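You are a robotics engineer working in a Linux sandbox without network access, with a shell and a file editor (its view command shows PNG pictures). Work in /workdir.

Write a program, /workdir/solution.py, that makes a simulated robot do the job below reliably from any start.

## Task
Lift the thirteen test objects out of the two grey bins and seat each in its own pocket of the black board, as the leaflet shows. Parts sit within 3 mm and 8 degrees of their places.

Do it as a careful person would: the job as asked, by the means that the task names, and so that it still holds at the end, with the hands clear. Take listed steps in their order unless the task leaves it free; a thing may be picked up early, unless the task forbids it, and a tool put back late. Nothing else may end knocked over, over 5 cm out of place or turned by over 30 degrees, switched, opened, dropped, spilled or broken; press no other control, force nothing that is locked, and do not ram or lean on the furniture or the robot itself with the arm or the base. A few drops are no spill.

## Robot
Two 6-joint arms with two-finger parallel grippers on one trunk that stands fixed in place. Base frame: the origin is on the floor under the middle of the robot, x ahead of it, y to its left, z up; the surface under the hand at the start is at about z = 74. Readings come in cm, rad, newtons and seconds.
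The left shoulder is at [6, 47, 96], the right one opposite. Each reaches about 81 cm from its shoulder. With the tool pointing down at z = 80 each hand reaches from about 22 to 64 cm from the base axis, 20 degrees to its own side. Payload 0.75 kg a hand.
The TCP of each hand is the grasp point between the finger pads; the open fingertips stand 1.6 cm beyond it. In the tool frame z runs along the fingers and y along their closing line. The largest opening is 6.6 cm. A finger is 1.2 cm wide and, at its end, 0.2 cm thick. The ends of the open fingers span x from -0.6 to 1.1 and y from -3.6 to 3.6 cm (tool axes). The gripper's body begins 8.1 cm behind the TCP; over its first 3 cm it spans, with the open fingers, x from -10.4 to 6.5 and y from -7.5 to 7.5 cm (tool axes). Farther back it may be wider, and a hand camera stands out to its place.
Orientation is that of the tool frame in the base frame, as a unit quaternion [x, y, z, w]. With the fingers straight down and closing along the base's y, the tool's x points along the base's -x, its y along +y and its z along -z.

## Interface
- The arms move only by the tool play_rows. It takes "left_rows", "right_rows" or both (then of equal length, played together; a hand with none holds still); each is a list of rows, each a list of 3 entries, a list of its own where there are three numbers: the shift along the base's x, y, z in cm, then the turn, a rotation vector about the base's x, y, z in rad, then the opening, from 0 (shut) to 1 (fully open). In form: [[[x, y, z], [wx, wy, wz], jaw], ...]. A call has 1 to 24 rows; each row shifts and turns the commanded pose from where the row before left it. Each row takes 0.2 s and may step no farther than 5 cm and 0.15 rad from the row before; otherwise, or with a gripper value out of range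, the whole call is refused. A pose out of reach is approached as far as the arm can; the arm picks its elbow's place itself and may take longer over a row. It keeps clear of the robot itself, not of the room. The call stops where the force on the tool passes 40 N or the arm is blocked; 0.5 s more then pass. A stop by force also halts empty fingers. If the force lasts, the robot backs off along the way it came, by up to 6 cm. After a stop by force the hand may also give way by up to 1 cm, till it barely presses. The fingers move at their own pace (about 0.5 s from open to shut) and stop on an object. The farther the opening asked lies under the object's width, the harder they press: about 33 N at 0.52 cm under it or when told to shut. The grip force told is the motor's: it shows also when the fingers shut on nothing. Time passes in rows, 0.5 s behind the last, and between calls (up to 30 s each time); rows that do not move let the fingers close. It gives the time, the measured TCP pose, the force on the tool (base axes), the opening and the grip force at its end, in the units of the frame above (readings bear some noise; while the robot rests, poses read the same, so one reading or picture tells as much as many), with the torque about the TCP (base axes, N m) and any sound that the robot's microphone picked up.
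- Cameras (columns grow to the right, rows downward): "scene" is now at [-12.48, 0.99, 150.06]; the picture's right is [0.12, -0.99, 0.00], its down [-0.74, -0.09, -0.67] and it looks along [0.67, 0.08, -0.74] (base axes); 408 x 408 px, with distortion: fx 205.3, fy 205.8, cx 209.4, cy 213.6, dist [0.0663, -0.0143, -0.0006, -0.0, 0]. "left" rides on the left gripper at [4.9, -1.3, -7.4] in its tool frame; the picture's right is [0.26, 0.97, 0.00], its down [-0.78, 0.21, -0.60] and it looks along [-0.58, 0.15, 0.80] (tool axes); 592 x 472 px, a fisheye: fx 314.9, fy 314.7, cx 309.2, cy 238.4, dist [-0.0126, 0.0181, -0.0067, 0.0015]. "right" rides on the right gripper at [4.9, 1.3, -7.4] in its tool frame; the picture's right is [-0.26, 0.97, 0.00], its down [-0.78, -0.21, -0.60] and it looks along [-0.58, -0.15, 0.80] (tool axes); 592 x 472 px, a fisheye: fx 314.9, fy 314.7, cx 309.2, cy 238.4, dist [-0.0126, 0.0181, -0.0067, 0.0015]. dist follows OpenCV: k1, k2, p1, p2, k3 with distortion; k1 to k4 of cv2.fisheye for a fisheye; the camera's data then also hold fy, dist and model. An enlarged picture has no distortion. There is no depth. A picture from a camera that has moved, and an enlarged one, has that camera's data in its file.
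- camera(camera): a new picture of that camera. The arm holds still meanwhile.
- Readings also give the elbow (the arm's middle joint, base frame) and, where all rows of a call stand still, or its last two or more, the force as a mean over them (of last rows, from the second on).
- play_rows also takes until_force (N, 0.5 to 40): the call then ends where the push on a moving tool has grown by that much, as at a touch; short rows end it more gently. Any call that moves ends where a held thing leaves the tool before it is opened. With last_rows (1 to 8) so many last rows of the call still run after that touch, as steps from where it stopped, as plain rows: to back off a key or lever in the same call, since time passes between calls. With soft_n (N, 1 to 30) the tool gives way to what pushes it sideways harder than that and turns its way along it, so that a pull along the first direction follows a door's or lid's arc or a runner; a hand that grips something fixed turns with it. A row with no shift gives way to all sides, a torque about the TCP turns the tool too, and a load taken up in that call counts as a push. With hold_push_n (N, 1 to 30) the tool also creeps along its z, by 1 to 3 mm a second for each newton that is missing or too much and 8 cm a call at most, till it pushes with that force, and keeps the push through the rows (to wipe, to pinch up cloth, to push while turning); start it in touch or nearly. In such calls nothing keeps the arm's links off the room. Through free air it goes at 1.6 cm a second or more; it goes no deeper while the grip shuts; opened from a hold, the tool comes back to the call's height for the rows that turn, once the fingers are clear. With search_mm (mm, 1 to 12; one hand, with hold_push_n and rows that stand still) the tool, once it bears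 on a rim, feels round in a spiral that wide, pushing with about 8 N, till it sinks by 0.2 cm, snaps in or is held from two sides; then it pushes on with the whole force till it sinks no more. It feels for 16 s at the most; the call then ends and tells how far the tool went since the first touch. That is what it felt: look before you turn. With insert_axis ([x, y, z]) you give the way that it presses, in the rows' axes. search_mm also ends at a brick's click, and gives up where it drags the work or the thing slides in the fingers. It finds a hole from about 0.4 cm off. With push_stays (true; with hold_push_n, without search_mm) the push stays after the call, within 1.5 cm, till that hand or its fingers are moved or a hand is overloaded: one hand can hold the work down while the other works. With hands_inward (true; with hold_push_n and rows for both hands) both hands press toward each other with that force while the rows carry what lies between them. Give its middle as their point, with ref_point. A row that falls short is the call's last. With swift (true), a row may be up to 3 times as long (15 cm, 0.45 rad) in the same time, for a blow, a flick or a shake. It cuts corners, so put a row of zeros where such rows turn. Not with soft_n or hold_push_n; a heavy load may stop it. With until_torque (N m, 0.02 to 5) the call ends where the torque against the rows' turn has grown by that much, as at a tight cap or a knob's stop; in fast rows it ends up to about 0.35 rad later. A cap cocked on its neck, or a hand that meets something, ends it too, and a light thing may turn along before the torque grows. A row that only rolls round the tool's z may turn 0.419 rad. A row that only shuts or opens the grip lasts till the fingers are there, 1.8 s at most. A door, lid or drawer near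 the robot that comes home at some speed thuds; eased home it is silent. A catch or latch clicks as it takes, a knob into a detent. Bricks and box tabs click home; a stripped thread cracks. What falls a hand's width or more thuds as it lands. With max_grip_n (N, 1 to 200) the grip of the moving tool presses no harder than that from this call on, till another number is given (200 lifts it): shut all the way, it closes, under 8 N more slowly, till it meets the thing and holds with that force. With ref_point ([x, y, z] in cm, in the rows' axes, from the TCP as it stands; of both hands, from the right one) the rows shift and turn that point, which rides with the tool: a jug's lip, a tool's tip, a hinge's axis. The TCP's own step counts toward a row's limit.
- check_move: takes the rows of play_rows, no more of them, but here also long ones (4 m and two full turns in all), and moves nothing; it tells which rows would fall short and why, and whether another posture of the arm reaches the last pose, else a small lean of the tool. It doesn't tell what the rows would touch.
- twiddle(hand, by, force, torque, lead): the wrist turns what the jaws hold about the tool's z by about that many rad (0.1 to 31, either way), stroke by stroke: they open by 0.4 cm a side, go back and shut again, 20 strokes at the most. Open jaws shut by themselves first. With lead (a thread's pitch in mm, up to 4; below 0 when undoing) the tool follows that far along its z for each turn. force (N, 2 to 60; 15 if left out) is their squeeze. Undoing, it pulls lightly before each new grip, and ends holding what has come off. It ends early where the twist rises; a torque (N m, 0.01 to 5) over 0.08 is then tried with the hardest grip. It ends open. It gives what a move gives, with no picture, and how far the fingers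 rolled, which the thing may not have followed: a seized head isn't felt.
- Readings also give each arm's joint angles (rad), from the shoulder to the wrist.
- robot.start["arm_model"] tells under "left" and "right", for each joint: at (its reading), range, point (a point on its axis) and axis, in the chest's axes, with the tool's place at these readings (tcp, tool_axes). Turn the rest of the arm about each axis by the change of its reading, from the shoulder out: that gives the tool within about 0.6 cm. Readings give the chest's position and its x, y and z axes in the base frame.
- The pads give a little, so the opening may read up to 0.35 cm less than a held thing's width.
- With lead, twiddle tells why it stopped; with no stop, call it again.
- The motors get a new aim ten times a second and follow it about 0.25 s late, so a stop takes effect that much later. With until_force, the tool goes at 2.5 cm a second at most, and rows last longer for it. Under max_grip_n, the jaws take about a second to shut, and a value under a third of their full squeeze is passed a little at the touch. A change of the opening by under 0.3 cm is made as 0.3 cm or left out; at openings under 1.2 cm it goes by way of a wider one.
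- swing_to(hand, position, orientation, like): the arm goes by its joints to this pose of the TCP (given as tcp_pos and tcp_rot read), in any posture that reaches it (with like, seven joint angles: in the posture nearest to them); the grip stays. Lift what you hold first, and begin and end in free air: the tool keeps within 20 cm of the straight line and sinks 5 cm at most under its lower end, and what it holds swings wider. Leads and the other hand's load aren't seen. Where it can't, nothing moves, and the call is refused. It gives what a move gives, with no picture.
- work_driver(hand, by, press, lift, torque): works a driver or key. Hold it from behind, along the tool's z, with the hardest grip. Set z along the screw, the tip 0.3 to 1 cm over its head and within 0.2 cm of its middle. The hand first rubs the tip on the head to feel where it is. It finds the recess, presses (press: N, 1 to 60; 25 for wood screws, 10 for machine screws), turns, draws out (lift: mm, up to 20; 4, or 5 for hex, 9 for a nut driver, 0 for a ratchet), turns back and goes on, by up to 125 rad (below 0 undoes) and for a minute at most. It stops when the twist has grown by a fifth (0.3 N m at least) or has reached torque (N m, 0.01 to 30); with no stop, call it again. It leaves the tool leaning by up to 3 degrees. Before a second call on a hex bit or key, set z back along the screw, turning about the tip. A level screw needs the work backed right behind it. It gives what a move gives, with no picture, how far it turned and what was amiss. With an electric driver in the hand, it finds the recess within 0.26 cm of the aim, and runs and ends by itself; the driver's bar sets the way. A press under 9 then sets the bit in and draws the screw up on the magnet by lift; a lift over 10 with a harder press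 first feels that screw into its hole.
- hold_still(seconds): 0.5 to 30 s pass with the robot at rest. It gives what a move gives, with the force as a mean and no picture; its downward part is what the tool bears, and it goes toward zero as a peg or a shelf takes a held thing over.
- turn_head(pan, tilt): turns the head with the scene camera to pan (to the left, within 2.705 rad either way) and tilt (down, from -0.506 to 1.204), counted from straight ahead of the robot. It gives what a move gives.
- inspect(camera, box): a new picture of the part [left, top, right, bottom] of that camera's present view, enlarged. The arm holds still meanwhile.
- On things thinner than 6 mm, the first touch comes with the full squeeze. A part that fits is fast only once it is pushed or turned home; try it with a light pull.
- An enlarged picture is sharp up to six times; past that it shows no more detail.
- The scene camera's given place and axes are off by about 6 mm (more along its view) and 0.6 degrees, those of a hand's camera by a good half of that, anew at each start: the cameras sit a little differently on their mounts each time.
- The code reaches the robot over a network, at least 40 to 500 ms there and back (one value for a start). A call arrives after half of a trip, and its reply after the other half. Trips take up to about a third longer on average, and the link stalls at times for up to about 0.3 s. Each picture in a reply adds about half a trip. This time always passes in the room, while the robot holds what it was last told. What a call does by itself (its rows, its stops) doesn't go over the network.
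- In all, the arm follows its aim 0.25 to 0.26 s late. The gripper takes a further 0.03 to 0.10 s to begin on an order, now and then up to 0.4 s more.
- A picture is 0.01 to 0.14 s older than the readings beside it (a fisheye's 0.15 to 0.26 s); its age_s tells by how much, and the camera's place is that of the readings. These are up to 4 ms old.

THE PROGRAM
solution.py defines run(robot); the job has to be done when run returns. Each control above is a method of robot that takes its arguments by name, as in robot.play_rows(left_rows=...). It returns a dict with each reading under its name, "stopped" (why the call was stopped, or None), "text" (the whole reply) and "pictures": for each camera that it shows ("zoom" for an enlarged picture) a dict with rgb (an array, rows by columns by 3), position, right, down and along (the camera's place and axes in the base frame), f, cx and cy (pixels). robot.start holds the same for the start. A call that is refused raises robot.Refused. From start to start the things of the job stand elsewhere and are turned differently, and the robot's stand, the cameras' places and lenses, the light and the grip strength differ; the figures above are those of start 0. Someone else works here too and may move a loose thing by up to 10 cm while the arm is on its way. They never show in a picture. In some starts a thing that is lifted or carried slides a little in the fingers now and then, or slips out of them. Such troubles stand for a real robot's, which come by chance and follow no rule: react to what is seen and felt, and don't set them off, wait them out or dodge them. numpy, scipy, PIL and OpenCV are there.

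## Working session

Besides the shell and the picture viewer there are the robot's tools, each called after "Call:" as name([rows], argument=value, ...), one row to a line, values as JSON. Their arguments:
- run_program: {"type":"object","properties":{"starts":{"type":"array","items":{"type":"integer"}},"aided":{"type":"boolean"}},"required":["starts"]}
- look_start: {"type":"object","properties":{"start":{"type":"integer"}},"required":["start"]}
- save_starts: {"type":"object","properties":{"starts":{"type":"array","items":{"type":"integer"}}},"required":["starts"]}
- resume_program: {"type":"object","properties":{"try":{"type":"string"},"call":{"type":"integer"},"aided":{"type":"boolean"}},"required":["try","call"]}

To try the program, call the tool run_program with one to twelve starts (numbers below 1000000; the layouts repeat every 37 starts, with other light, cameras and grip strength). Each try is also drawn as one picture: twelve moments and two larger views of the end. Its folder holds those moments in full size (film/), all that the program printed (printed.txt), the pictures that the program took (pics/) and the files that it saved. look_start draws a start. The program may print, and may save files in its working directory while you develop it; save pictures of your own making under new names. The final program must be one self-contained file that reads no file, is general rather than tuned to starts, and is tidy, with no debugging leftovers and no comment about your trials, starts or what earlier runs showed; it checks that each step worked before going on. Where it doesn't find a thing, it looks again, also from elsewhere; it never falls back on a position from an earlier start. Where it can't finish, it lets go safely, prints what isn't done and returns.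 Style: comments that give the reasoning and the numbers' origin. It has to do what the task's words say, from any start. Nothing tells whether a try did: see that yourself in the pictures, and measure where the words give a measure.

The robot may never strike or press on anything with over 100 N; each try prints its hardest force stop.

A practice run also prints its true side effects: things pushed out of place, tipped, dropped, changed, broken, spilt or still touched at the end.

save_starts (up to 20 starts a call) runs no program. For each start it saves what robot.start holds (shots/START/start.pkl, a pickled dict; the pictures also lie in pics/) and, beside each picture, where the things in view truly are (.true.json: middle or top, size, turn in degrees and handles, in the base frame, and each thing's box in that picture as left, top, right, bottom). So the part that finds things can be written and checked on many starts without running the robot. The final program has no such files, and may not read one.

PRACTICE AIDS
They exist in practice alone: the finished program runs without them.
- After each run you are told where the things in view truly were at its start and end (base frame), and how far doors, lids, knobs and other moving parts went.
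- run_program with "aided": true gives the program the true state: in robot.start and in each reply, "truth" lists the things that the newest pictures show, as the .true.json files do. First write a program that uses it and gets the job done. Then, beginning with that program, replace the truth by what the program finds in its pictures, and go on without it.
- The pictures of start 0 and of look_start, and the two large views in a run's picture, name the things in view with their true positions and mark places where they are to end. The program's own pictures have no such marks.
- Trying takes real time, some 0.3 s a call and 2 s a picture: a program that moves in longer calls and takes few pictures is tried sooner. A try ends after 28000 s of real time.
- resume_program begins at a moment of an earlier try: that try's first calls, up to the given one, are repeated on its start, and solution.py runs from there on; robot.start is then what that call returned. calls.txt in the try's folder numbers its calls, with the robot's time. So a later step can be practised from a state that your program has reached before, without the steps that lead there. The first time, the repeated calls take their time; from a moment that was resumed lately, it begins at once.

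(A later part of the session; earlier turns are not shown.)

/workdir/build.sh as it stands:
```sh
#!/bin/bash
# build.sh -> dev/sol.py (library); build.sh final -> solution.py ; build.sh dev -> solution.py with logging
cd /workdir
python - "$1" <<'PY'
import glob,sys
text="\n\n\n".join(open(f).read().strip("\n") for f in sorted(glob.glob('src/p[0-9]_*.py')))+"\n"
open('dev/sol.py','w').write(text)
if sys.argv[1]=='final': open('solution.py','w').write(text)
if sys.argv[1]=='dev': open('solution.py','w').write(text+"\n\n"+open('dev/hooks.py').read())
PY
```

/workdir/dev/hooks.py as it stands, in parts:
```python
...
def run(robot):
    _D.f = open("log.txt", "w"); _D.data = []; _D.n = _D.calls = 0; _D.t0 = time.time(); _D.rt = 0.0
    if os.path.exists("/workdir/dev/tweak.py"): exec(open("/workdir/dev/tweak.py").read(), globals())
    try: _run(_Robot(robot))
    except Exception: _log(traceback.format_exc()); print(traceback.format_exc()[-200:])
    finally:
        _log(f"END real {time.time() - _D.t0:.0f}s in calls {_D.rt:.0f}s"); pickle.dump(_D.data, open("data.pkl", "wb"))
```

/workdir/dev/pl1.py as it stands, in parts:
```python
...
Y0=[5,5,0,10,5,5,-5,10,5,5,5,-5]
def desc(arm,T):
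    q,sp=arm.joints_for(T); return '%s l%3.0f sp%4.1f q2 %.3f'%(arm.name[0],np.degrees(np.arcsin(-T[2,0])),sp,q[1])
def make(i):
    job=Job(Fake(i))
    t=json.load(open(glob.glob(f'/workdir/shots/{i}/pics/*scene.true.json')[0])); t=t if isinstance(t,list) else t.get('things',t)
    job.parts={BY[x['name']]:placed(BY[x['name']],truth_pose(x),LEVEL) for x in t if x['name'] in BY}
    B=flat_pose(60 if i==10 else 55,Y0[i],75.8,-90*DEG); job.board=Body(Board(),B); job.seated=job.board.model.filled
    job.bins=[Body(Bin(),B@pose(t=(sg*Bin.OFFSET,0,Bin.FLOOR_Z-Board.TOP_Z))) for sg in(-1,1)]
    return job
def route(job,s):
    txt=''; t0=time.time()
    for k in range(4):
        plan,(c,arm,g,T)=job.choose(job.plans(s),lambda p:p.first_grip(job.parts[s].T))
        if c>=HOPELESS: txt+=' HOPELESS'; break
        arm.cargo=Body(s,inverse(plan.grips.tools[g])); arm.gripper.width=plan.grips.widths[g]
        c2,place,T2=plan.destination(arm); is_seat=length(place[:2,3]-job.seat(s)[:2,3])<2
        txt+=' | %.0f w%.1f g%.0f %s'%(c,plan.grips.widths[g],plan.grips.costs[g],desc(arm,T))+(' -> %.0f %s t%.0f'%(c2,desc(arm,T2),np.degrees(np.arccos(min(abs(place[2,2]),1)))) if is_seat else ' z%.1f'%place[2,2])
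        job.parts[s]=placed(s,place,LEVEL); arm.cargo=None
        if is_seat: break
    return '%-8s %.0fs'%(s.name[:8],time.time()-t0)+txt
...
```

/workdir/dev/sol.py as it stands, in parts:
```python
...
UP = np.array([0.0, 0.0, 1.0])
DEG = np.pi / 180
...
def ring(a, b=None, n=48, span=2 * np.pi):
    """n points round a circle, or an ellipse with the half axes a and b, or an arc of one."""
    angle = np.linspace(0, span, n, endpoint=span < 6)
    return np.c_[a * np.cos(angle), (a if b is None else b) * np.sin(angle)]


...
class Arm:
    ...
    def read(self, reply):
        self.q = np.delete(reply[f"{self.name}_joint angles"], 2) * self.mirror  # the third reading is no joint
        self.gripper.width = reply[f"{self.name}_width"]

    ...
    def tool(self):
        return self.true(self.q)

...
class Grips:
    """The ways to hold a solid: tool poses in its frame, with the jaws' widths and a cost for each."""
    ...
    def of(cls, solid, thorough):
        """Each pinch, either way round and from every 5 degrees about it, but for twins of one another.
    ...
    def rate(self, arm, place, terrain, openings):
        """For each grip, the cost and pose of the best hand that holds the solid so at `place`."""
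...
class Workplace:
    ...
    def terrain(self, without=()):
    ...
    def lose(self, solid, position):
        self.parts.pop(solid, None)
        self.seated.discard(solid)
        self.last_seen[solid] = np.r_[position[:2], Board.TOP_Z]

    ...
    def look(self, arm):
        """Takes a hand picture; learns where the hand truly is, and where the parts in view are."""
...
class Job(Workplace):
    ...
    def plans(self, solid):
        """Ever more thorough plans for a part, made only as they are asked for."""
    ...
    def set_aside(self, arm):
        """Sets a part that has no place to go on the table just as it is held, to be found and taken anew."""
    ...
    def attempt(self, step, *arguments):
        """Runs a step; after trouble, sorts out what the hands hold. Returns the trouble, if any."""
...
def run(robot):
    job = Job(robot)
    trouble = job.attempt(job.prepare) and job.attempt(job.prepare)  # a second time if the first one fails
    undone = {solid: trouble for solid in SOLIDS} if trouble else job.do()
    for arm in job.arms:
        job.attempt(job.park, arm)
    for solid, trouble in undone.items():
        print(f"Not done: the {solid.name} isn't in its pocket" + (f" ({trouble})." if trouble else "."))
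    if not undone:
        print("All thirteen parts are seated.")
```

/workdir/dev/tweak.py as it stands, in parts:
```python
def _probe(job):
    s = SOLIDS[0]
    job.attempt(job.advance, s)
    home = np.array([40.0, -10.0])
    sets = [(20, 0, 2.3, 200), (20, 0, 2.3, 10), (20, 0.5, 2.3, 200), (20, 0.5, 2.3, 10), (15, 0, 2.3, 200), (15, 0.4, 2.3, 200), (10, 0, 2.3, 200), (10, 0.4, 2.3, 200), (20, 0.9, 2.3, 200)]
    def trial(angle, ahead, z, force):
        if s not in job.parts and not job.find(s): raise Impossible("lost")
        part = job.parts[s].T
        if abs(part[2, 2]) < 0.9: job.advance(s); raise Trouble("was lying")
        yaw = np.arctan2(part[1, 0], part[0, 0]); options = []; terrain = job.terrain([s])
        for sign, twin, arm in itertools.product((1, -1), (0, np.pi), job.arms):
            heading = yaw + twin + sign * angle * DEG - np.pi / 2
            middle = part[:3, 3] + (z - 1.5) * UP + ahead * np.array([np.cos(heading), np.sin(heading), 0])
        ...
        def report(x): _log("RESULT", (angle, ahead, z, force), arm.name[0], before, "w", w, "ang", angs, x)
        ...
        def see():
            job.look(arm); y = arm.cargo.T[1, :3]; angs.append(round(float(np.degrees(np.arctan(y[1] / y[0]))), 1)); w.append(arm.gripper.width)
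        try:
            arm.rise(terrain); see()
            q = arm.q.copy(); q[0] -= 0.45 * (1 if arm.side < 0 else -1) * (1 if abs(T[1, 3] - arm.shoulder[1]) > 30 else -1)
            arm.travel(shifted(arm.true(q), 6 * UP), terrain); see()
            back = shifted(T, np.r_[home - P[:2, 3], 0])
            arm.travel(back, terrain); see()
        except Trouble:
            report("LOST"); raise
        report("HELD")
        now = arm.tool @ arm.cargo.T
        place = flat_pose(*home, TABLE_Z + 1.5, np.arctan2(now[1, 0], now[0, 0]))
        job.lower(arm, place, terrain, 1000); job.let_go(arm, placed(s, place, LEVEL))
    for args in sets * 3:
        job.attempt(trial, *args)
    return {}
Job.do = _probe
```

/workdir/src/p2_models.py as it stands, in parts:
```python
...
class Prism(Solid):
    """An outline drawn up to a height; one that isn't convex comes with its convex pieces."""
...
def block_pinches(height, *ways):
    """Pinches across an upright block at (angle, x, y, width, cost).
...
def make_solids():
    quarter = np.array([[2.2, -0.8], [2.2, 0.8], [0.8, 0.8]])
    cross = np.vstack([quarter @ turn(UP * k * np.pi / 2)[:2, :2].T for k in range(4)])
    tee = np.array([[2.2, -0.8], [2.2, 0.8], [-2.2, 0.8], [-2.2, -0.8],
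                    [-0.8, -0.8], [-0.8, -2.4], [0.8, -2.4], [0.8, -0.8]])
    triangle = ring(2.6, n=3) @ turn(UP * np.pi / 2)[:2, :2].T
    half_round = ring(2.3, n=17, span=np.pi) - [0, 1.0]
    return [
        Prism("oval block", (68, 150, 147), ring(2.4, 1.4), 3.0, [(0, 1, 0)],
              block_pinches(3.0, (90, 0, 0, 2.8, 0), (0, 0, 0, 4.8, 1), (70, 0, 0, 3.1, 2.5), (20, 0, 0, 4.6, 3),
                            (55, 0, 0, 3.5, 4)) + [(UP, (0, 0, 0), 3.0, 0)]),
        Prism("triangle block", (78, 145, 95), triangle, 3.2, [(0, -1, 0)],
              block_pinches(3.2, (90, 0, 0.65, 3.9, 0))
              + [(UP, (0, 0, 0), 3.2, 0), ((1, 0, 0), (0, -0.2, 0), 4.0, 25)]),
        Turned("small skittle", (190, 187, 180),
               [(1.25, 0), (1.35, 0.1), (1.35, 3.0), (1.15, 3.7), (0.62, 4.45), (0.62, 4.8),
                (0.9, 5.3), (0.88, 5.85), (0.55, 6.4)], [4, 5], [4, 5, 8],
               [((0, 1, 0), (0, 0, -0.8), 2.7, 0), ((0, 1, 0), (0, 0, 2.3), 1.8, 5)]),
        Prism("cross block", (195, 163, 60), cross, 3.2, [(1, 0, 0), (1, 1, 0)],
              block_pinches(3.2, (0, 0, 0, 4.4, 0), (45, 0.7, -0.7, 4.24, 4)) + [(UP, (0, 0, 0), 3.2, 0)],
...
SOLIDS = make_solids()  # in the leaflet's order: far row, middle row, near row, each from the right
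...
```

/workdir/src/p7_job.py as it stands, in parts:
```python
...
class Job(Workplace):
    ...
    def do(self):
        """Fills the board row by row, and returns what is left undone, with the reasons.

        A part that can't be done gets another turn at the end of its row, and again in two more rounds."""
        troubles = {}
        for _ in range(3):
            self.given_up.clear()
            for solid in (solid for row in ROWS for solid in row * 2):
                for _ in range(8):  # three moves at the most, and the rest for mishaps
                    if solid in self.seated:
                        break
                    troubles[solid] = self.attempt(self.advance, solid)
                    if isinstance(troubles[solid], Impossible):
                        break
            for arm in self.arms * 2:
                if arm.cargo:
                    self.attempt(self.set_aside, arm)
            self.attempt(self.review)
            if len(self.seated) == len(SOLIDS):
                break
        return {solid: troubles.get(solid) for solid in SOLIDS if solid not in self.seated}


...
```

```bash
cd /workdir && sed -n '/PICK oval/,/TROUBLE lost/p' runs/025_start1009/log.txt | head -90 | cut -c1-200 | sed -E 's/err \[[^]]*\] dq \[[^]]*\]//' | tail -62; ls runs/025_start1009/film
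```

```text
[  52  134.1]   look 16 r jump [ 0.   -0.02 -0.05 -0.14  0.03  0.23]  | boa45 bin5 ova86 | 0.2s
[  54  137.8]   jaw r 0.00 -> 4.36 grip 28.8
[  56  143.0]   !! play_rows stopped in row 8 (right hand): the held thing left the tool; the commanded pose is now the measured one {}
[  56  143.0] TROUBLE right arm: stopped in row 8 (right hand): the held thing left the tool; the commanded pose is now the measured one
[  56  143.0]   move r by [-0.02  0.    1.57]  F [-2.8, -6.9, 0.3] w 2.67
[  56  143.0] RESULT (20, 0, 2.3, 200) r deep -0.01 up -0.73 side 0.09 ang 19.4 w [4.36, 4.35] ang [] LOST
[  58  149.4]   move r by [-0.04  0.02  3.71]  F [6.1, 15.8, -9.0] w 2.67
[  61  160.3]   move r by [-17.02 -51.92  20.14]  F [6.2, -1.5, 1.9] w 2.67
[  63  167.8]   move l by [ 33.   -15.93 -13.75]  F [-17.2, 3.4, -1.9] w 6.6
[  64  167.8]   look 17 l jump [-0.05  0.03 -0.04  0.06  0.27  0.02]  | boa83 bin38 bal99 t-s77 hal92 hex88 ste88 sma60 | 0.2s
[  64  167.8] search 18 0.0s for oval block () False [] 12
[  64  167.8] search 19 0.0s for oval block () True [] 12
[  66  176.3]   move l by [-33.01  15.92  13.74]  F [8.5, 2.3, 2.1] w 6.6
[  68  184.1]   move r by [ 32.7   22.93 -13.24]  F [-13.4, -5.0, 0.1] w 6.57
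[  69  184.1]   look 20 r jump [-0.12  0.05 -0.01 -0.48 -0.04 -0.22] cargo sup 0.30 d [ -1.07  -0.06   0.43   0.46 -47.52  -0.05] est-true [37.68 16.77 11.01] tilt 180 | bin29 tri92 cub91 bar84 cro86 
[  69  184.1] search 21 0.0s for oval block () False [] 12
[  69  184.1] search 22 0.0s for oval block () True [] 12
[  71  193.3]   move r by [-32.55 -22.83  13.35]  F [7.3, -2.7, 1.7] w 6.57
[  72  193.3] search 23 0.2s for oval block (False,)  [] 12
[  73  193.3] search 24 0.3s for oval block (False,)  [] 12
[  74  193.3] search 25 0.3s for oval block (False,)  [] 12
[  75  193.3] search 26 0.0s for oval block (False,)  [] 12
[  76  193.3] search 27 0.0s for oval block (False,)  [] 12
[  77  193.3] search 28 0.4s for oval block (False,)  [] 12
[  78  193.3] search 29 0.0s for oval block (False,)  [] 12
[  79  193.3] search 30 0.0s for oval block (False,)  [] 12
[  80  193.3] search 31 0.0s for oval block (False,)  [] 12
[  81  193.3] search 32 0.0s for oval block (False,)  [] 12
[  82  193.3] search 33 0.0s for oval block (False,)  [] 12
[  83  193.3] search 34 0.0s for oval block (False,)  [] 12
[  84  193.3] search 35 0.0s for oval block (False,)  [] 12
[  85  193.3] search 36 0.0s for oval block (False,)  [] 12
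[  86  193.3] search 37 0.0s for oval block (False,)  [] 12
[  88  214.0]   move l by [ 29.86 -45.46 -14.04]  F [-14.7, 12.4, -0.9] w 6.6
[  89  214.0]   look 38 l jump [ 0.03 -0.04 -0.01 -0.03 -0.36  0.08]  | boa84 bin74 bin72 bar91 | 0.2s
[  89  214.0] search 39 0.5s for oval block () False [] 12
[  89  214.0] search 40 4.3s for oval block () True [] 12
[  90  225.4]   move l by [ 3.03 29.55  0.44]  F [20.1, -3.4, -2.3] w 6.6
[  91  225.4]   look 41 l jump [-0.05 -0.05 -0.01  0.04  0.25  0.02]  | boa83 bin41 bal99 t-s77 hal94 hex89 ste85 sma81 | 0.2s
[  91  225.4] search 42 0.0s for oval block () False [] 12
[  91  225.4] search 43 0.0s for oval block () True [] 12
[  93  233.8]   move l by [-33.04  15.93  13.7 ]  F [8.1, 2.8, 2.2] w 6.6
[  95  241.6]   move r by [ 32.61  22.95 -13.28]  F [-11.8, -4.5, -0.2] w 6.57
[  96  241.6]   look 44 r jump [-0.   -0.02  0.01 -0.04 -0.04 -0.04] cargo sup 0.20 d [ 0.01 -0.    0.    0.01 -0.05  0.  ] est-true [37.8  16.87 11.01] tilt 180 | bin33 tri87 cub96 bar79 cro82 rub73 
[  96  241.6] search 45 0.0s for oval block () False [] 12
[  96  241.6] search 46 0.0s for oval block () True [] 12
[  98  250.7]   move r by [-32.66 -22.93  13.34]  F [7.7, -2.3, 2.3] w 6.57
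[  99  250.7] search 47 1.3s for oval block (True,)  [] 12
[ 100  250.7] search 48 1.7s for oval block (True,)  [] 12
[ 101  250.7] search 49 1.4s for oval block (True,)  [] 12
[ 102  250.7] search 50 0.1s for oval block (True,)  [] 12
[ 103  250.7] search 51 0.0s for oval block (True,)  [] 12
[ 104  250.7] search 52 1.8s for oval block (True,)  [] 12
[ 105  250.7] search 53 0.0s for oval block (True,)  [] 12
[ 106  250.7] search 54 0.0s for oval block (True,)  [] 12
[ 107  250.7] search 55 0.0s for oval block (True,)  [] 12
[ 108  250.7] search 56 0.0s for oval block (True,)  [] 12
[ 109  250.7] search 57 0.0s for oval block (True,)  [] 12
[ 110  250.7] search 58 0.0s for oval block (True,)  [] 12
[ 111  250.7] search 59 0.1s for oval block (True,)  [] 12
[ 112  250.7] search 60 0.1s for oval block (True,)  [] 12
[ 113  250.7] search 61 0.1s for oval block (True,)  [] 12
00_0s.png
01_54s.png
02_108s.png
03_240s.png
04_392s.png
05_621s.png
06_864s.png
07_1072s.png
08_1325s.png
09_1812s.png
10_2230s.png
11_2723s.png
```

View /workdir/runs/025_start1009/film.png

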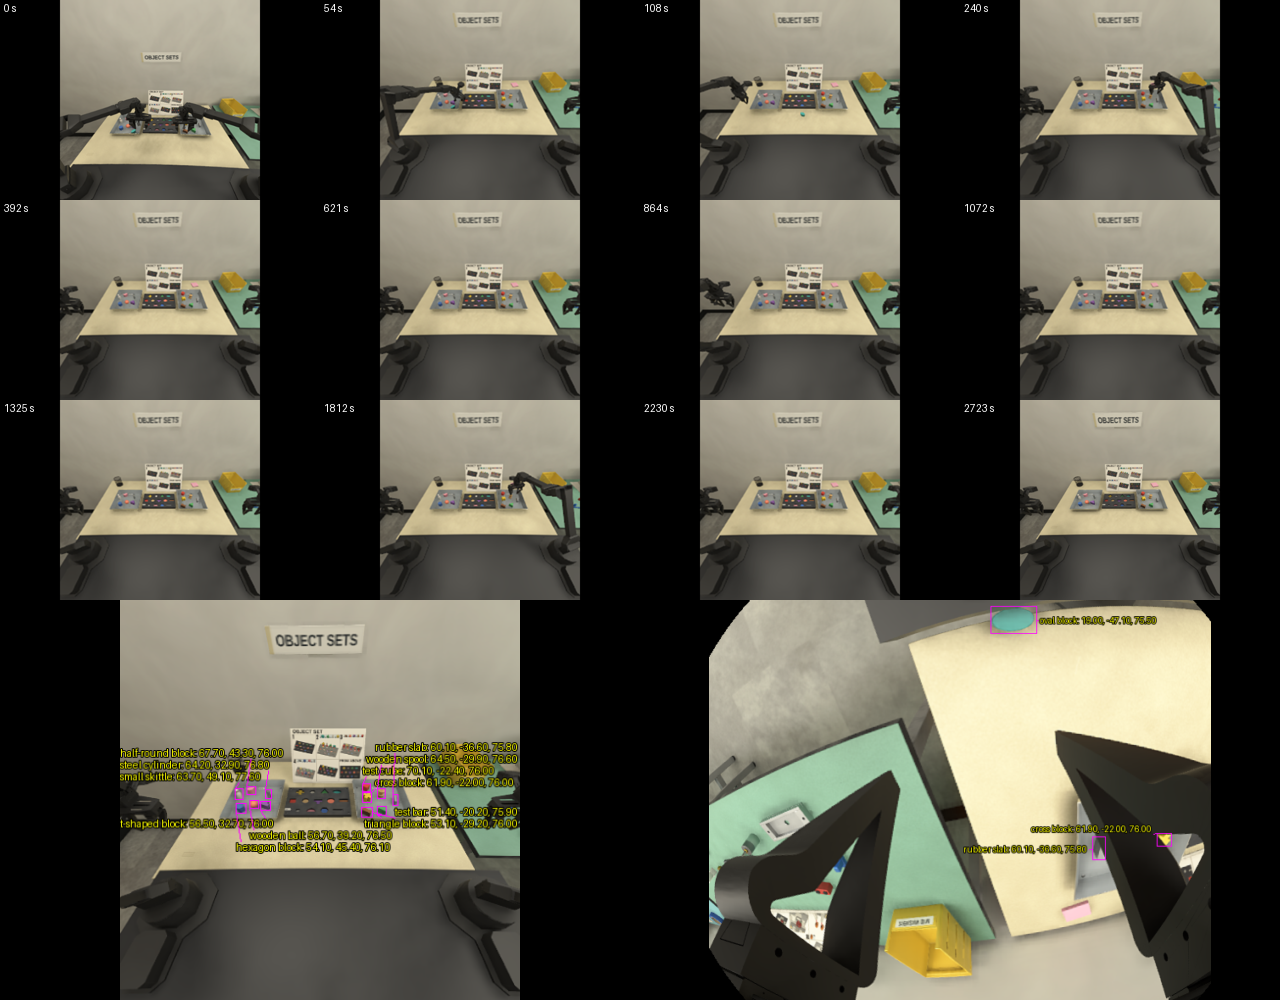

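```bash
cd /workdir && python - <<'EOF'
t=open('dev/tweak.py').read()
t=t.replace('''        except Trouble:
            report("LOST"); raise
''','''        except Trouble:
            arm.read(job.robot.hold_still(seconds=1)); w.append(arm.gripper.width); report("LOST")
            if not arm.empty:
                job.look(arm); job.set_aside(arm)
            else:
                job.lose(s, arm.tool[:3, 3]); arm.cargo = None
            return
''')
t=t.replace('''        job.attempt(trial, *args)
''','''        for arm in job.arms:
            if arm.cargo: job.attempt(job.set_aside, arm)
        if isinstance(job.attempt(trial, *args), Impossible): break
''')
t=t.replace('''sets = [(20, 0, 2.3, 200), (20, 0, 2.3, 10), (20, 0.5, 2.3, 200), (20, 0.5, 2.3, 10), (15, 0, 2.3, 200), (15, 0.4, 2.3, 200), (10, 0, 2.3, 200), (10, 0.4, 2.3, 200), (20, 0.9, 2.3, 200)]''',
'''sets = [(10, 0, 2.3, 200), (15, 0, 2.3, 200), (20, 0, 2.3, 10), (15, 0.4, 2.3, 200), (20, 0.5, 2.3, 10), (20, 0.5, 2.3, 200), (20, -0.2, 2.3, 200)]''')
open('dev/tweak.py','w').write(t)
EOF
```

```text
(no output)
```

Call:
run_program(starts=[1009], aided=true)

```text
start 1009: the program ran to its end; ended at 1310 s after 539 calls; force stops 0; side effects: none; picture: runs/026_start1009/film.png
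truly, at the start (base frame, cm): cross block middle [61.9, -22.0, 76.0], turned -126.0 degrees; small skittle middle [63.7, 49.1, 77.6], turned -70.0 degrees; triangle block middle [53.1, -29.2, 76.0], turned -129.0 degrees; oval block middle [49.7, 31.4, 75.9], turned 138.0 degrees; test cube middle [70.1, -22.4, 76.0], turned 144.0 degrees; wooden spool middle [64.5, -29.9, 76.6], turned 47.0 degrees; t-shaped block middle [56.5, 32.7, 76.0], turned 68.0 degrees; wooden ball middle [56.7, 39.2, 76.5], turned -91.0 degrees; test bar middle [51.4, -20.2, 75.9], turned -121.0 degrees; steel cylinder middle [64.2, 32.9, 76.8], turned -170.0 degrees; half-round block middle [67.7, 43.3, 76.0], turned 119.0 degrees; hexagon block middle [54.1, 45.4, 76.1], turned -103.0 degrees; rubber slab middle [60.1, -36.6, 75.8], turned -8.0 degrees
truly, at the end (base frame, cm): cross block middle [61.9, -22.0, 76.0], turned -126.0 degrees; small skittle middle [63.7, 49.1, 77.6], turned -70.0 degrees; triangle block middle [53.1, -29.2, 76.0], turned -129.0 degrees; oval block middle [40.5, -8.9, 75.5], turned -19.0 degrees; test cube middle [70.1, -22.4, 76.0], turned 144.0 degrees; wooden spool middle [64.5, -29.9, 76.6], turned 47.0 degrees; t-shaped block middle [56.5, 32.7, 76.0], turned 68.0 degrees; wooden ball middle [56.7, 39.2, 76.5], turned -91.0 degrees; test bar middle [51.4, -20.2, 75.9], turned -121.0 degrees; steel cylinder middle [64.2, 32.9, 76.8], turned -170.0 degrees; half-round block middle [67.7, 43.3, 76.0], turned 119.0 degrees; hexagon block middle [54.1, 45.4, 76.1], turned -103.0 degrees; rubber slab middle [60.1, -36.6, 75.8], turned -8.0 degrees
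All thirteen parts are seated.
```

```bash
cd /workdir; grep -E "RESULT|TROUBLE|END" runs/026_start1009/log.txt | cut -c1-200 | sed 's/; the commanded.*//'
```

```text
[  61  158.2] RESULT (10, 0, 2.3, 200) r deep 0.07 up -0.91 side -0.02 ang 9.6 w [4.56, 4.56, 4.56, 4.54, 4.53] ang [9.8, 9.9, 9.9] HELD
[  83  208.1] RESULT (15, 0, 2.3, 200) r deep -0.10 up -0.63 side -0.08 ang -13.8 w [4.51, 4.51, 4.51, 4.51, 4.51] ang [-14.4, -14.4, -14.4] HELD
[  99  244.8] RESULT (20, 0, 2.3, 10) r deep 0.05 up -0.88 side 0.03 ang 18.3 w [2.95, 2.33] ang [] SPUN
[ 123  301.4] RESULT (15, 0.4, 2.3, 200) r deep 0.32 up -0.79 side 0.01 ang 14.4 w [4.42, 4.42, 4.41, 4.41, 4.4] ang [14.9, 15.8, 15.8] HELD
[ 145  358.1] RESULT (20, 0.5, 2.3, 10) l deep 0.43 up -0.69 side -0.08 ang 19.1 w [4.38, 4.38, 4.38, 4.28, 4.28] ang [19.0, 20.7, 20.8] HELD
[ 169  412.0] RESULT (20, 0.5, 2.3, 200) l deep 0.39 up -0.86 side -0.02 ang 18.0 w [4.32, 4.32, 4.32, 4.32, 4.32] ang [17.5, 17.4, 17.4] HELD
[ 192  463.9] RESULT (20, -0.2, 2.3, 200) l deep -0.35 up -0.83 side 0.05 ang 18.5 w [4.45, 4.45, 4.45, 4.45, 4.45] ang [18.1, 18.1, 18.1] HELD
[ 217  530.4] RESULT (10, 0, 2.3, 200) r deep -0.19 up -0.87 side -0.04 ang -7.6 w [4.59, 4.59, 4.59, 4.59, 4.59] ang [-7.8, -7.7, -7.7] HELD
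[ 243  596.7] RESULT (15, 0, 2.3, 200) l deep 0.05 up -1.06 side -0.05 ang 13.0 w [4.51, 4.51, 4.51, 4.51, 4.51] ang [13.1, 13.6, 13.6] HELD
[ 266  649.9] RESULT (20, 0, 2.3, 10) l deep -0.12 up -0.65 side 0.00 ang 19.1 w [4.52, 4.51, 4.51, 4.51, 4.51] ang [18.8, 18.8, 18.8] HELD
[ 290  702.5] RESULT (15, 0.4, 2.3, 200) l deep 0.34 up -0.84 side -0.00 ang 13.4 w [4.41, 4.41, 4.41, 4.41, 4.41] ang [12.9, 12.9, 12.9] HELD
[ 315  769.9] RESULT (20, 0.5, 2.3, 10) r deep 0.55 up -0.87 side 0.04 ang -20.3 w [4.35, 4.35, 4.35, 4.35, 4.35] ang [-20.4, -20.5, -20.5] HELD
[ 342  837.6] RESULT (20, 0.5, 2.3, 200) l deep 0.49 up -0.80 side 0.28 ang 18.9 w [4.31, 4.3, 4.3, 4.3, 4.28] ang [18.4, 18.4, 18.4] HELD
[ 365  889.9] RESULT (20, -0.2, 2.3, 200) l deep -0.31 up -0.80 side -0.16 ang 18.5 w [4.45, 4.45, 4.45, 4.45, 4.45] ang [18.5, 18.4, 18.5] HELD
[ 390  955.2] RESULT (10, 0, 2.3, 200) r deep 0.13 up -0.94 side 0.00 ang -10.3 w [4.57, 4.57, 4.57, 4.57, 4.57] ang [-10.4, -10.4, -10.1] HELD
[ 417 1023.9] RESULT (15, 0, 2.3, 200) l deep -0.05 up -1.04 side -0.04 ang 12.8 w [4.52, 4.52, 4.52, 4.52, 4.52] ang [12.6, 12.7, 12.7] HELD
[ 440 1077.9] RESULT (20, 0, 2.3, 10) l deep -0.14 up -0.97 side -0.13 ang 18.3 w [4.5, 4.5, 4.5, 4.5, 4.5] ang [18.7, 18.7, 18.7] HELD
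[ 463 1129.7] RESULT (15, 0.4, 2.3, 200) l deep 0.27 up -0.85 side -0.13 ang 12.8 w [4.38, 4.38, 4.38, 4.38, 4.37] ang [13.3, 13.3, 13.3] HELD
[ 486 1181.9] RESULT (20, 0.5, 2.3, 10) l deep 0.45 up -0.74 side 0.05 ang 19.0 w [4.36, 4.36, 4.36, 4.36, 4.36] ang [18.3, 18.2, 18.3] HELD
[ 509 1234.4] RESULT (20, 0.5, 2.3, 200) l deep 0.42 up -0.64 side 0.14 ang 18.8 w [4.32, 4.32, 4.32, 4.32, 4.32] ang [19.0, 18.9, 19.0] HELD
[ 532 1286.9] RESULT (20, -0.2, 2.3, 200) l deep -0.28 up -0.78 side 0.10 ang 18.7 w [4.45, 4.45, 4.45, 4.45, 4.45] ang [18.5, 18.4, 18.4] HELD
[ 539 1309.6] END real 1744s in calls 1643s
```

```bash
cd /workdir && for d in runs/0{17,18,20,22,23,24}_*; do echo -n "$(basename $d): "; awk '/PICK/{on=($0~/oval/)} on&&/PICK/{for(i=1;i<=NF;i++) if($i=="w"){printf "[w%s %s ", $(i+1), substr($(i+2),1,1)}} on&&/ 0.00 -> /{for(i=1;i<=NF;i++) if($i=="->")printf "%s ", $(i+1)} on&&/ dest /{printf "d(%s) ", $NF} on&&/TROUBLE/{printf "T "} on&&/SEATED/{printf "S "}' $d/log.txt | cut -c1-150; echo; done | grep -v '^$'; echo; cat runs/0{17,18,20,22,23,24}_*/log.txt | grep PICK | awk '{n=""; for(i=1;i<=NF;i++) if($i=="PICK") n=$(i+1)" "$(i+2); for(i=1;i<=NF;i++) if($i=="w"){print n, $(i+1)}}' | sort | uniq -c
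```

```text
017_start38: [w2.8 l 2.64 d(17.1) [w4.8 r 4.66 d(1.4) S 
017_start39: [w2.8 l 2.64 d(15.6) [w4.8 r 4.65 d(2.2) d(2.3) [w4.8 r 4.65 d(2.1) S 
017_start40: [w2.8 l 2.63 d(15.3) [w4.6 r 4.43 d(0.3) S 
017_start41: [w2.8 l 2.63 d(15.2) [w4.6 r 4.44 d(1.3) S 
018_start42: [w2.8 l 2.62 d(15.2) [w4.6 r 4.45 d(1.8) S 
018_start44: [w2.8 l 2.65 d(16.4) [w4.6 r 4.4 d(0.8) S 
018_start45: [w2.8 l 2.62 d(14.6) [w4.6 r 4.42 d(2.3) S 
018_start46: [w2.8 l 2.65 d(16.6) [w4.6 r 4.43 d(2.1) S 
018_start48: [w4.8 l 4.66 d(4.2) [w4.8 r 4.66 d(2.3) S 
020_start12: [w2.8 l 2.62 d(14.5) [w4.6 r 4.42 d(2.3) S 
020_start13: [w2.8 l 2.61 d(5.5) [w4.8 r 4.64 d(2.4) S 
020_start14: [w2.8 l 2.65 d(14.9) [w4.6 r 4.46 d(1.2) S 
020_start15: [w2.8 l 2.64 d(14.9) [w4.8 r 4.67 d(1.1) S 
020_start16: [w2.8 l 2.64 d(14.7) [w4.6 r 4.44 d(2.1) S 
020_start17: [w2.8 l 2.61 d(4.3) [w4.8 r 4.65 d(2.8) S 
022_start18: [w2.8 l 2.65 d(18.0) [w4.6 r 4.42 d(1.9) S 
022_start19: [w2.8 l 2.61 d(17.6) [w4.6 r 4.42 d(1.1) S 
022_start20: [w4.8 l 4.67 d(3.3) [w4.8 r 4.67 d(2.0) S 
022_start21: [w2.8 l 2.64 d(9.8) [w4.8 r 4.67 d(2.4) S 
022_start22: [w2.8 l 2.63 d(17.0) [w4.8 r 4.65 d(2.1) S 
022_start53: [w2.8 l 2.65 d(4.1) [w4.6 r 4.45 d(1.8) S 
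023_start111: [w2.8 l 2.64 d(18.6) [w4.6 r 4.4 d(1.2) S 
023_start121: [w2.8 l 2.65 d(2.6) [w4.6 r 4.42 d(0.6) S 
023_start23: [w2.8 l 2.65 d(18.0) [w4.6 r T [w4.6 r 4.44 d(2.2) S 
023_start24: [w2.8 l 2.64 d(16.9) [w4.6 r 4.45 d(1.2) T [w4.6 r 4.45 d(2.7) S 
023_start25: [w2.8 l 2.62 d(2.9) [w4.6 r 4.42 d(1.0) S 
023_start26: [w4.8 l 4.65 d(15.1) [w4.6 r 4.42 d(1.4) S 
024_start1000: [w2.8 l 2.64 d(17.5) [w4.6 r 4.44 d(1.6) S [w4.8 r S 
024_start1001: [w2.8 l 2.64 d(15.4) [w4.8 r 4.65 d(2.1) S 
024_start1002: [w2.8 l 2.66 d(4.8) [w4.6 r 4.42 d(0.8) S 
024_start1003: [w2.8 l 2.6 d(14.7) [w4.6 r 4.43 d(1.4) S 
024_start1004: [w2.8 l 2.65 d(14.0) [w4.6 r 4.43 d(1.7) S 
024_start1005: [w2.8 l 2.62 d(2.7) [w4.8 r T [w4.8 r 4.64 d(1.4) S 
024_start1006: [w2.8 l 2.66 d(15.6) [w4.6 r 4.4 d(1.0) S 
024_start1007: [w2.8 l 2.62 d(14.7) [w4.6 r 4.43 d(2.3) S 
024_start1008: [w2.8 l 2.64 d(4.5) [w4.6 r 4.4 d(2.2) S 
024_start1009: [w2.8 l 2.63 d(2.9) [w4.6 r 2.67 T [w4.6 r T [w4.6 r 4.41 d(0.8) T [w2.8 r 2.65 d(10.7) [w4.6 r 2.57 T [w4.6 r T [w2.8 r 2.63 d(10.7) [w4.6 r 1.93 T [
024_start1010: [w4.8 l 4.65 d(4.2) [w4.8 r 4.65 d(2.3) S 
024_start1011: [w2.8 l 2.65 d(15.6) [w4.6 r 4.42 d(1.2) S 

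      2 cross block 4.24
     77 cross block 4.4
     56 half-round block 2.3
      1 half-round block 4.5
     39 hexagon block 3.46
     40 oval block 2.8
     39 oval block 4.6
     19 oval block 4.8
     35 rubber slab 1.4
      5 rubber slab 5.0
     45 small skittle 2.7
     45 steel cylinder 2.0
     26 t-shaped block 3.2
     26 t-shaped block 4.4
     28 test bar 2.1
     12 test bar 4.8
     78 test cube 3.2
     85 triangle block 3.9
      2 triangle block 4.0
     67 wooden ball 4.2
     74 wooden spool 3.4
```

```bash
cd /workdir && python - <<'EOF'
t=open('src/p2_models.py').read()
old='''        Prism("oval block", (68, 150, 147), ring(2.4, 1.4), 3.0, [(0, 1, 0)],
              block_pinches(3.0, (90, 0, 0, 2.8, 0), (0, 0, 0, 4.8, 1), (70, 0, 0, 3.1, 2.5), (20, 0, 0, 4.6, 3),
                            (55, 0, 0, 3.5, 4)) + [(UP, (0, 0, 0), 3.0, 0)]),
'''
new='''        # A pinch that is askew to the oval's long axis gains reach, but squeezing turns the oval unless friction
        # holds it, which takes a coefficient of about 0.12 for each 10 degrees.
        Prism("oval block", (68, 150, 147), ring(2.4, 1.4), 3.0, [(0, 1, 0)],
              block_pinches(3.0, (90, 0, 0, 2.8, 0), (0, 0, 0, 4.8, 1), (7, 0, 0, 4.78, 2), (13, 0, 0, 4.72, 4.5),
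                            (20, 0, 0, 4.6, 18)) + [(UP, (0, 0, 0), 3.0, 0)]),
'''
assert old in t
open('src/p2_models.py','w').write(t.replace(old,new))
EOF
./build.sh; cd dev; cat > pl4.py <<'EOF'
from pl1 import *
s=SOLIDS[0]
for i in map(int,sys.argv[1:]):
    job=make(i); print(i,Y0[i],route(job,s).replace('w4.8','w4.8'))
EOF
sed -i 's/w%.1f g%.0f/w%.2f g%.1f/' pl1.py; python pl4.py 0 1 2 3 6 7 10 11; cat pl2.py
```

```text
0 5 oval blo 5s | 9 w2.80 g0.0 l l -0 sp12.4 q2 0.686 z1.0 | 5 w4.78 g2.0 r l 45 sp 2.5 q2 1.091 -> 2 r l 45 sp 1.7 q2 1.122 t0
1 5 oval blo 5s | 9 w2.80 g0.0 l l -0 sp17.2 q2 0.563 z1.0 | 5 w4.78 g2.0 r l 45 sp 2.5 q2 1.092 -> 2 r l 45 sp 1.7 q2 1.123 t0
2 0 oval blo 5s | 6 w2.80 g0.0 l l -0 sp 8.0 q2 0.816 z1.0 | 2 w4.80 g1.0 r l 35 sp 2.5 q2 1.074 -> 1 r l 35 sp 2.4 q2 1.073 t0
3 10 oval blo 8s | 24 w2.80 g0.0 l l -5 sp 8.6 q2 0.796 z1.0 | 20 w4.72 g4.5 r l 55 sp 3.9 q2 1.055 -> 13 r l 59 sp 0.7 q2 1.189 t4
6 -5 oval blo 5s | 6 w2.80 g0.0 l l -5 sp 6.5 q2 0.868 z1.0 | 2 w4.80 g1.0 r l 25 sp11.1 q2 0.758 -> 0 r l 25 sp 3.1 q2 1.020 t0
7 10 oval blo 9s | 24 w2.80 g0.0 l l -0 sp17.2 q2 0.565 z1.0 | 20 w4.72 g4.5 r l 55 sp 3.8 q2 1.056 -> 14 r l 59 sp 0.7 q2 1.191 t4
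10 5 oval blo 7s | 30 w2.80 g0.0 l l  5 sp15.2 q2 0.615 z1.0 | 24 w4.72 g4.5 r l 50 sp 3.0 q2 1.080 -> 18 r l 57 sp 0.8 q2 1.182 t8
11 -5 oval blo 5s | 7 w4.80 g1.0 l l -0 sp15.9 q2 0.597 z1.0 | 2 w4.80 g1.0 r l 25 sp11.1 q2 0.757 -> 0 r l 25 sp 3.1 q2 1.019 t0
from pl1 import *
import pl1
def desc(arm,T):
    q,sp=arm.joints_for(T); return '%s l%3.0f sp%4.1f j4 %.1f j5 %.2f'%(arm.name[0],np.degrees(np.arcsin(-T[2,0])),sp,q[3],q[4])
pl1.desc=desc
for dx,dy in [eval(a) for a in sys.argv[1:]]:
    job=make(10); print('board',60+dx,5+dy)
    for b in job.bodies(): b.T=shifted(b.T,np.array([dx,dy,0]))
    for s in SOLIDS[:4]:
        print(route(job,s)); job.parts[s]=Body(s,job.seat(s)); job.seated.add(s)
```

```bash
cd /workdir && sed -i 's/(7, 0, 0, 4.78, 2), (13, 0, 0, 4.72, 4.5),/(8, 0, 0, 4.77, 2), (15, 0, 0, 4.69, 4.5),/' src/p2_models.py && ./build.sh && cd dev && python pl4.py 0 3 10 && cat > pl5.py <<'EOF'
from pl1 import *
s=SOLIDS[0]
for i in (3,10):
  job=make(i); terrain=job.terrain([s]); arm=job.arms[1]
  plan=next(job.plans(s))
  for ang in (10,13,15,17,20):
    out=[]
    for z in (0.8,1.05):
      s.pinches=[(np.array([np.cos(ang*DEG),np.sin(ang*DEG),0]),np.array([0,0,z]),4.7,0)]
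      g=Grips.of(s,False)
      for T,c in plan.seats[arm][:3]:
        costs,tools=g.rate(arm,T,terrain,g.widths+.9); k=costs.argmin()
        out.append('%5.1f %s'%(costs[k],desc(arm,tools[k])[2:]))
    print(i,ang,' | '.join(out[:4]))
EOF
python pl5.py
```

```text
0 5 oval blo 3s | 9 w2.80 g0.0 l l -0 sp12.4 q2 0.686 z1.0 | 5 w4.77 g2.0 r l 45 sp 2.3 q2 1.099 -> 1 r l 45 sp 1.9 q2 1.115 t0
3 10 oval blo 5s | 20 w2.80 g0.0 l l -5 sp 8.6 q2 0.796 z1.0 | 16 w4.69 g4.5 r l 55 sp 4.4 q2 1.036 -> 9 r l 59 sp 1.0 q2 1.174 t4
10 5 oval blo 6s | 25 w2.80 g0.0 l l  5 sp15.2 q2 0.615 z1.0 | 20 w4.69 g4.5 r l 55 sp 3.0 q2 1.088 -> 13 r l 59 sp 0.8 q2 1.187 t4
3 10  49.5 l 60 sp-0.2 q2 1.228 |  27.5 l 58 sp 0.2 q2 1.216 |   8.4 l 57 sp 0.6 q2 1.191 |  46.0 l 60 sp-0.1 q2 1.228
3 13  23.8 l 60 sp 0.3 q2 1.211 |   8.1 l 59 sp 0.7 q2 1.189 |   3.7 l 57 sp 1.1 q2 1.168 |  17.5 l 60 sp 0.4 q2 1.205
3 15  11.6 l 60 sp 0.6 q2 1.194 |   4.3 l 59 sp 1.0 q2 1.174 |   3.0 l 52 sp 1.1 q2 1.164 |   7.9 l 60 sp 0.7 q2 1.188
3 17   6.1 l 55 sp 0.7 q2 1.185 |   3.3 l 54 sp 1.0 q2 1.168 |   2.9 l 52 sp 1.3 q2 1.152 |   4.3 l 55 sp 0.8 q2 1.179
3 20   3.8 l 55 sp 1.1 q2 1.164 |   3.0 l 49 sp 0.8 q2 1.173 |   2.5 l 47 sp 1.0 q2 1.161 |   3.4 l 55 sp 1.2 q2 1.159
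10 10  50.1 l 60 sp-0.2 q2 1.228 |  34.7 l 59 sp 0.1 q2 1.222 |  14.7 l 57 sp 0.4 q2 1.202 |  46.5 l 60 sp-0.1 q2 1.228
10 13  30.4 l 60 sp 0.2 q2 1.217 |  13.8 l 59 sp 0.5 q2 1.199 |   6.1 l 57 sp 0.8 q2 1.182 |  22.9 l 60 sp 0.3 q2 1.211
10 15  17.5 l 60 sp 0.5 q2 1.202 |   8.1 l 59 sp 0.8 q2 1.187 |   4.7 l 57 sp 1.0 q2 1.171 |  12.8 l 60 sp 0.6 q2 1.196
10 17  11.1 l 60 sp 0.7 q2 1.190 |   5.8 l 59 sp 1.0 q2 1.175 |   4.3 l 53 sp 0.9 q2 1.176 |   7.9 l 60 sp 0.8 q2 1.184
10 20   7.2 l 55 sp 0.7 q2 1.184 |   4.7 l 54 sp 0.9 q2 1.173 |   4.2 l 53 sp 1.1 q2 1.163 |   5.5 l 55 sp 0.8 q2 1.179
```

```bash
cd /workdir && sed -i 's/for _ in range(8):  # three moves at the most, and the rest for mishaps/for _ in range(12):  # three moves at the most, and the rest for mishaps/' src/p7_job.py && cp dev/tweak.py dev/tweak_pinch.py && cat > dev/tweak.py <<'EOF'
ROWS = [[SOLIDS[0]]]
_do = Job.do
def _once(self):
    self.review = lambda: None
    for _ in range(12):
        if SOLIDS[0] in self.seated: break
        self.attempt(self.advance, SOLIDS[0])
    return {}
Job.do = _once
EOF
./build.sh dev
```

```text
(no output)
```

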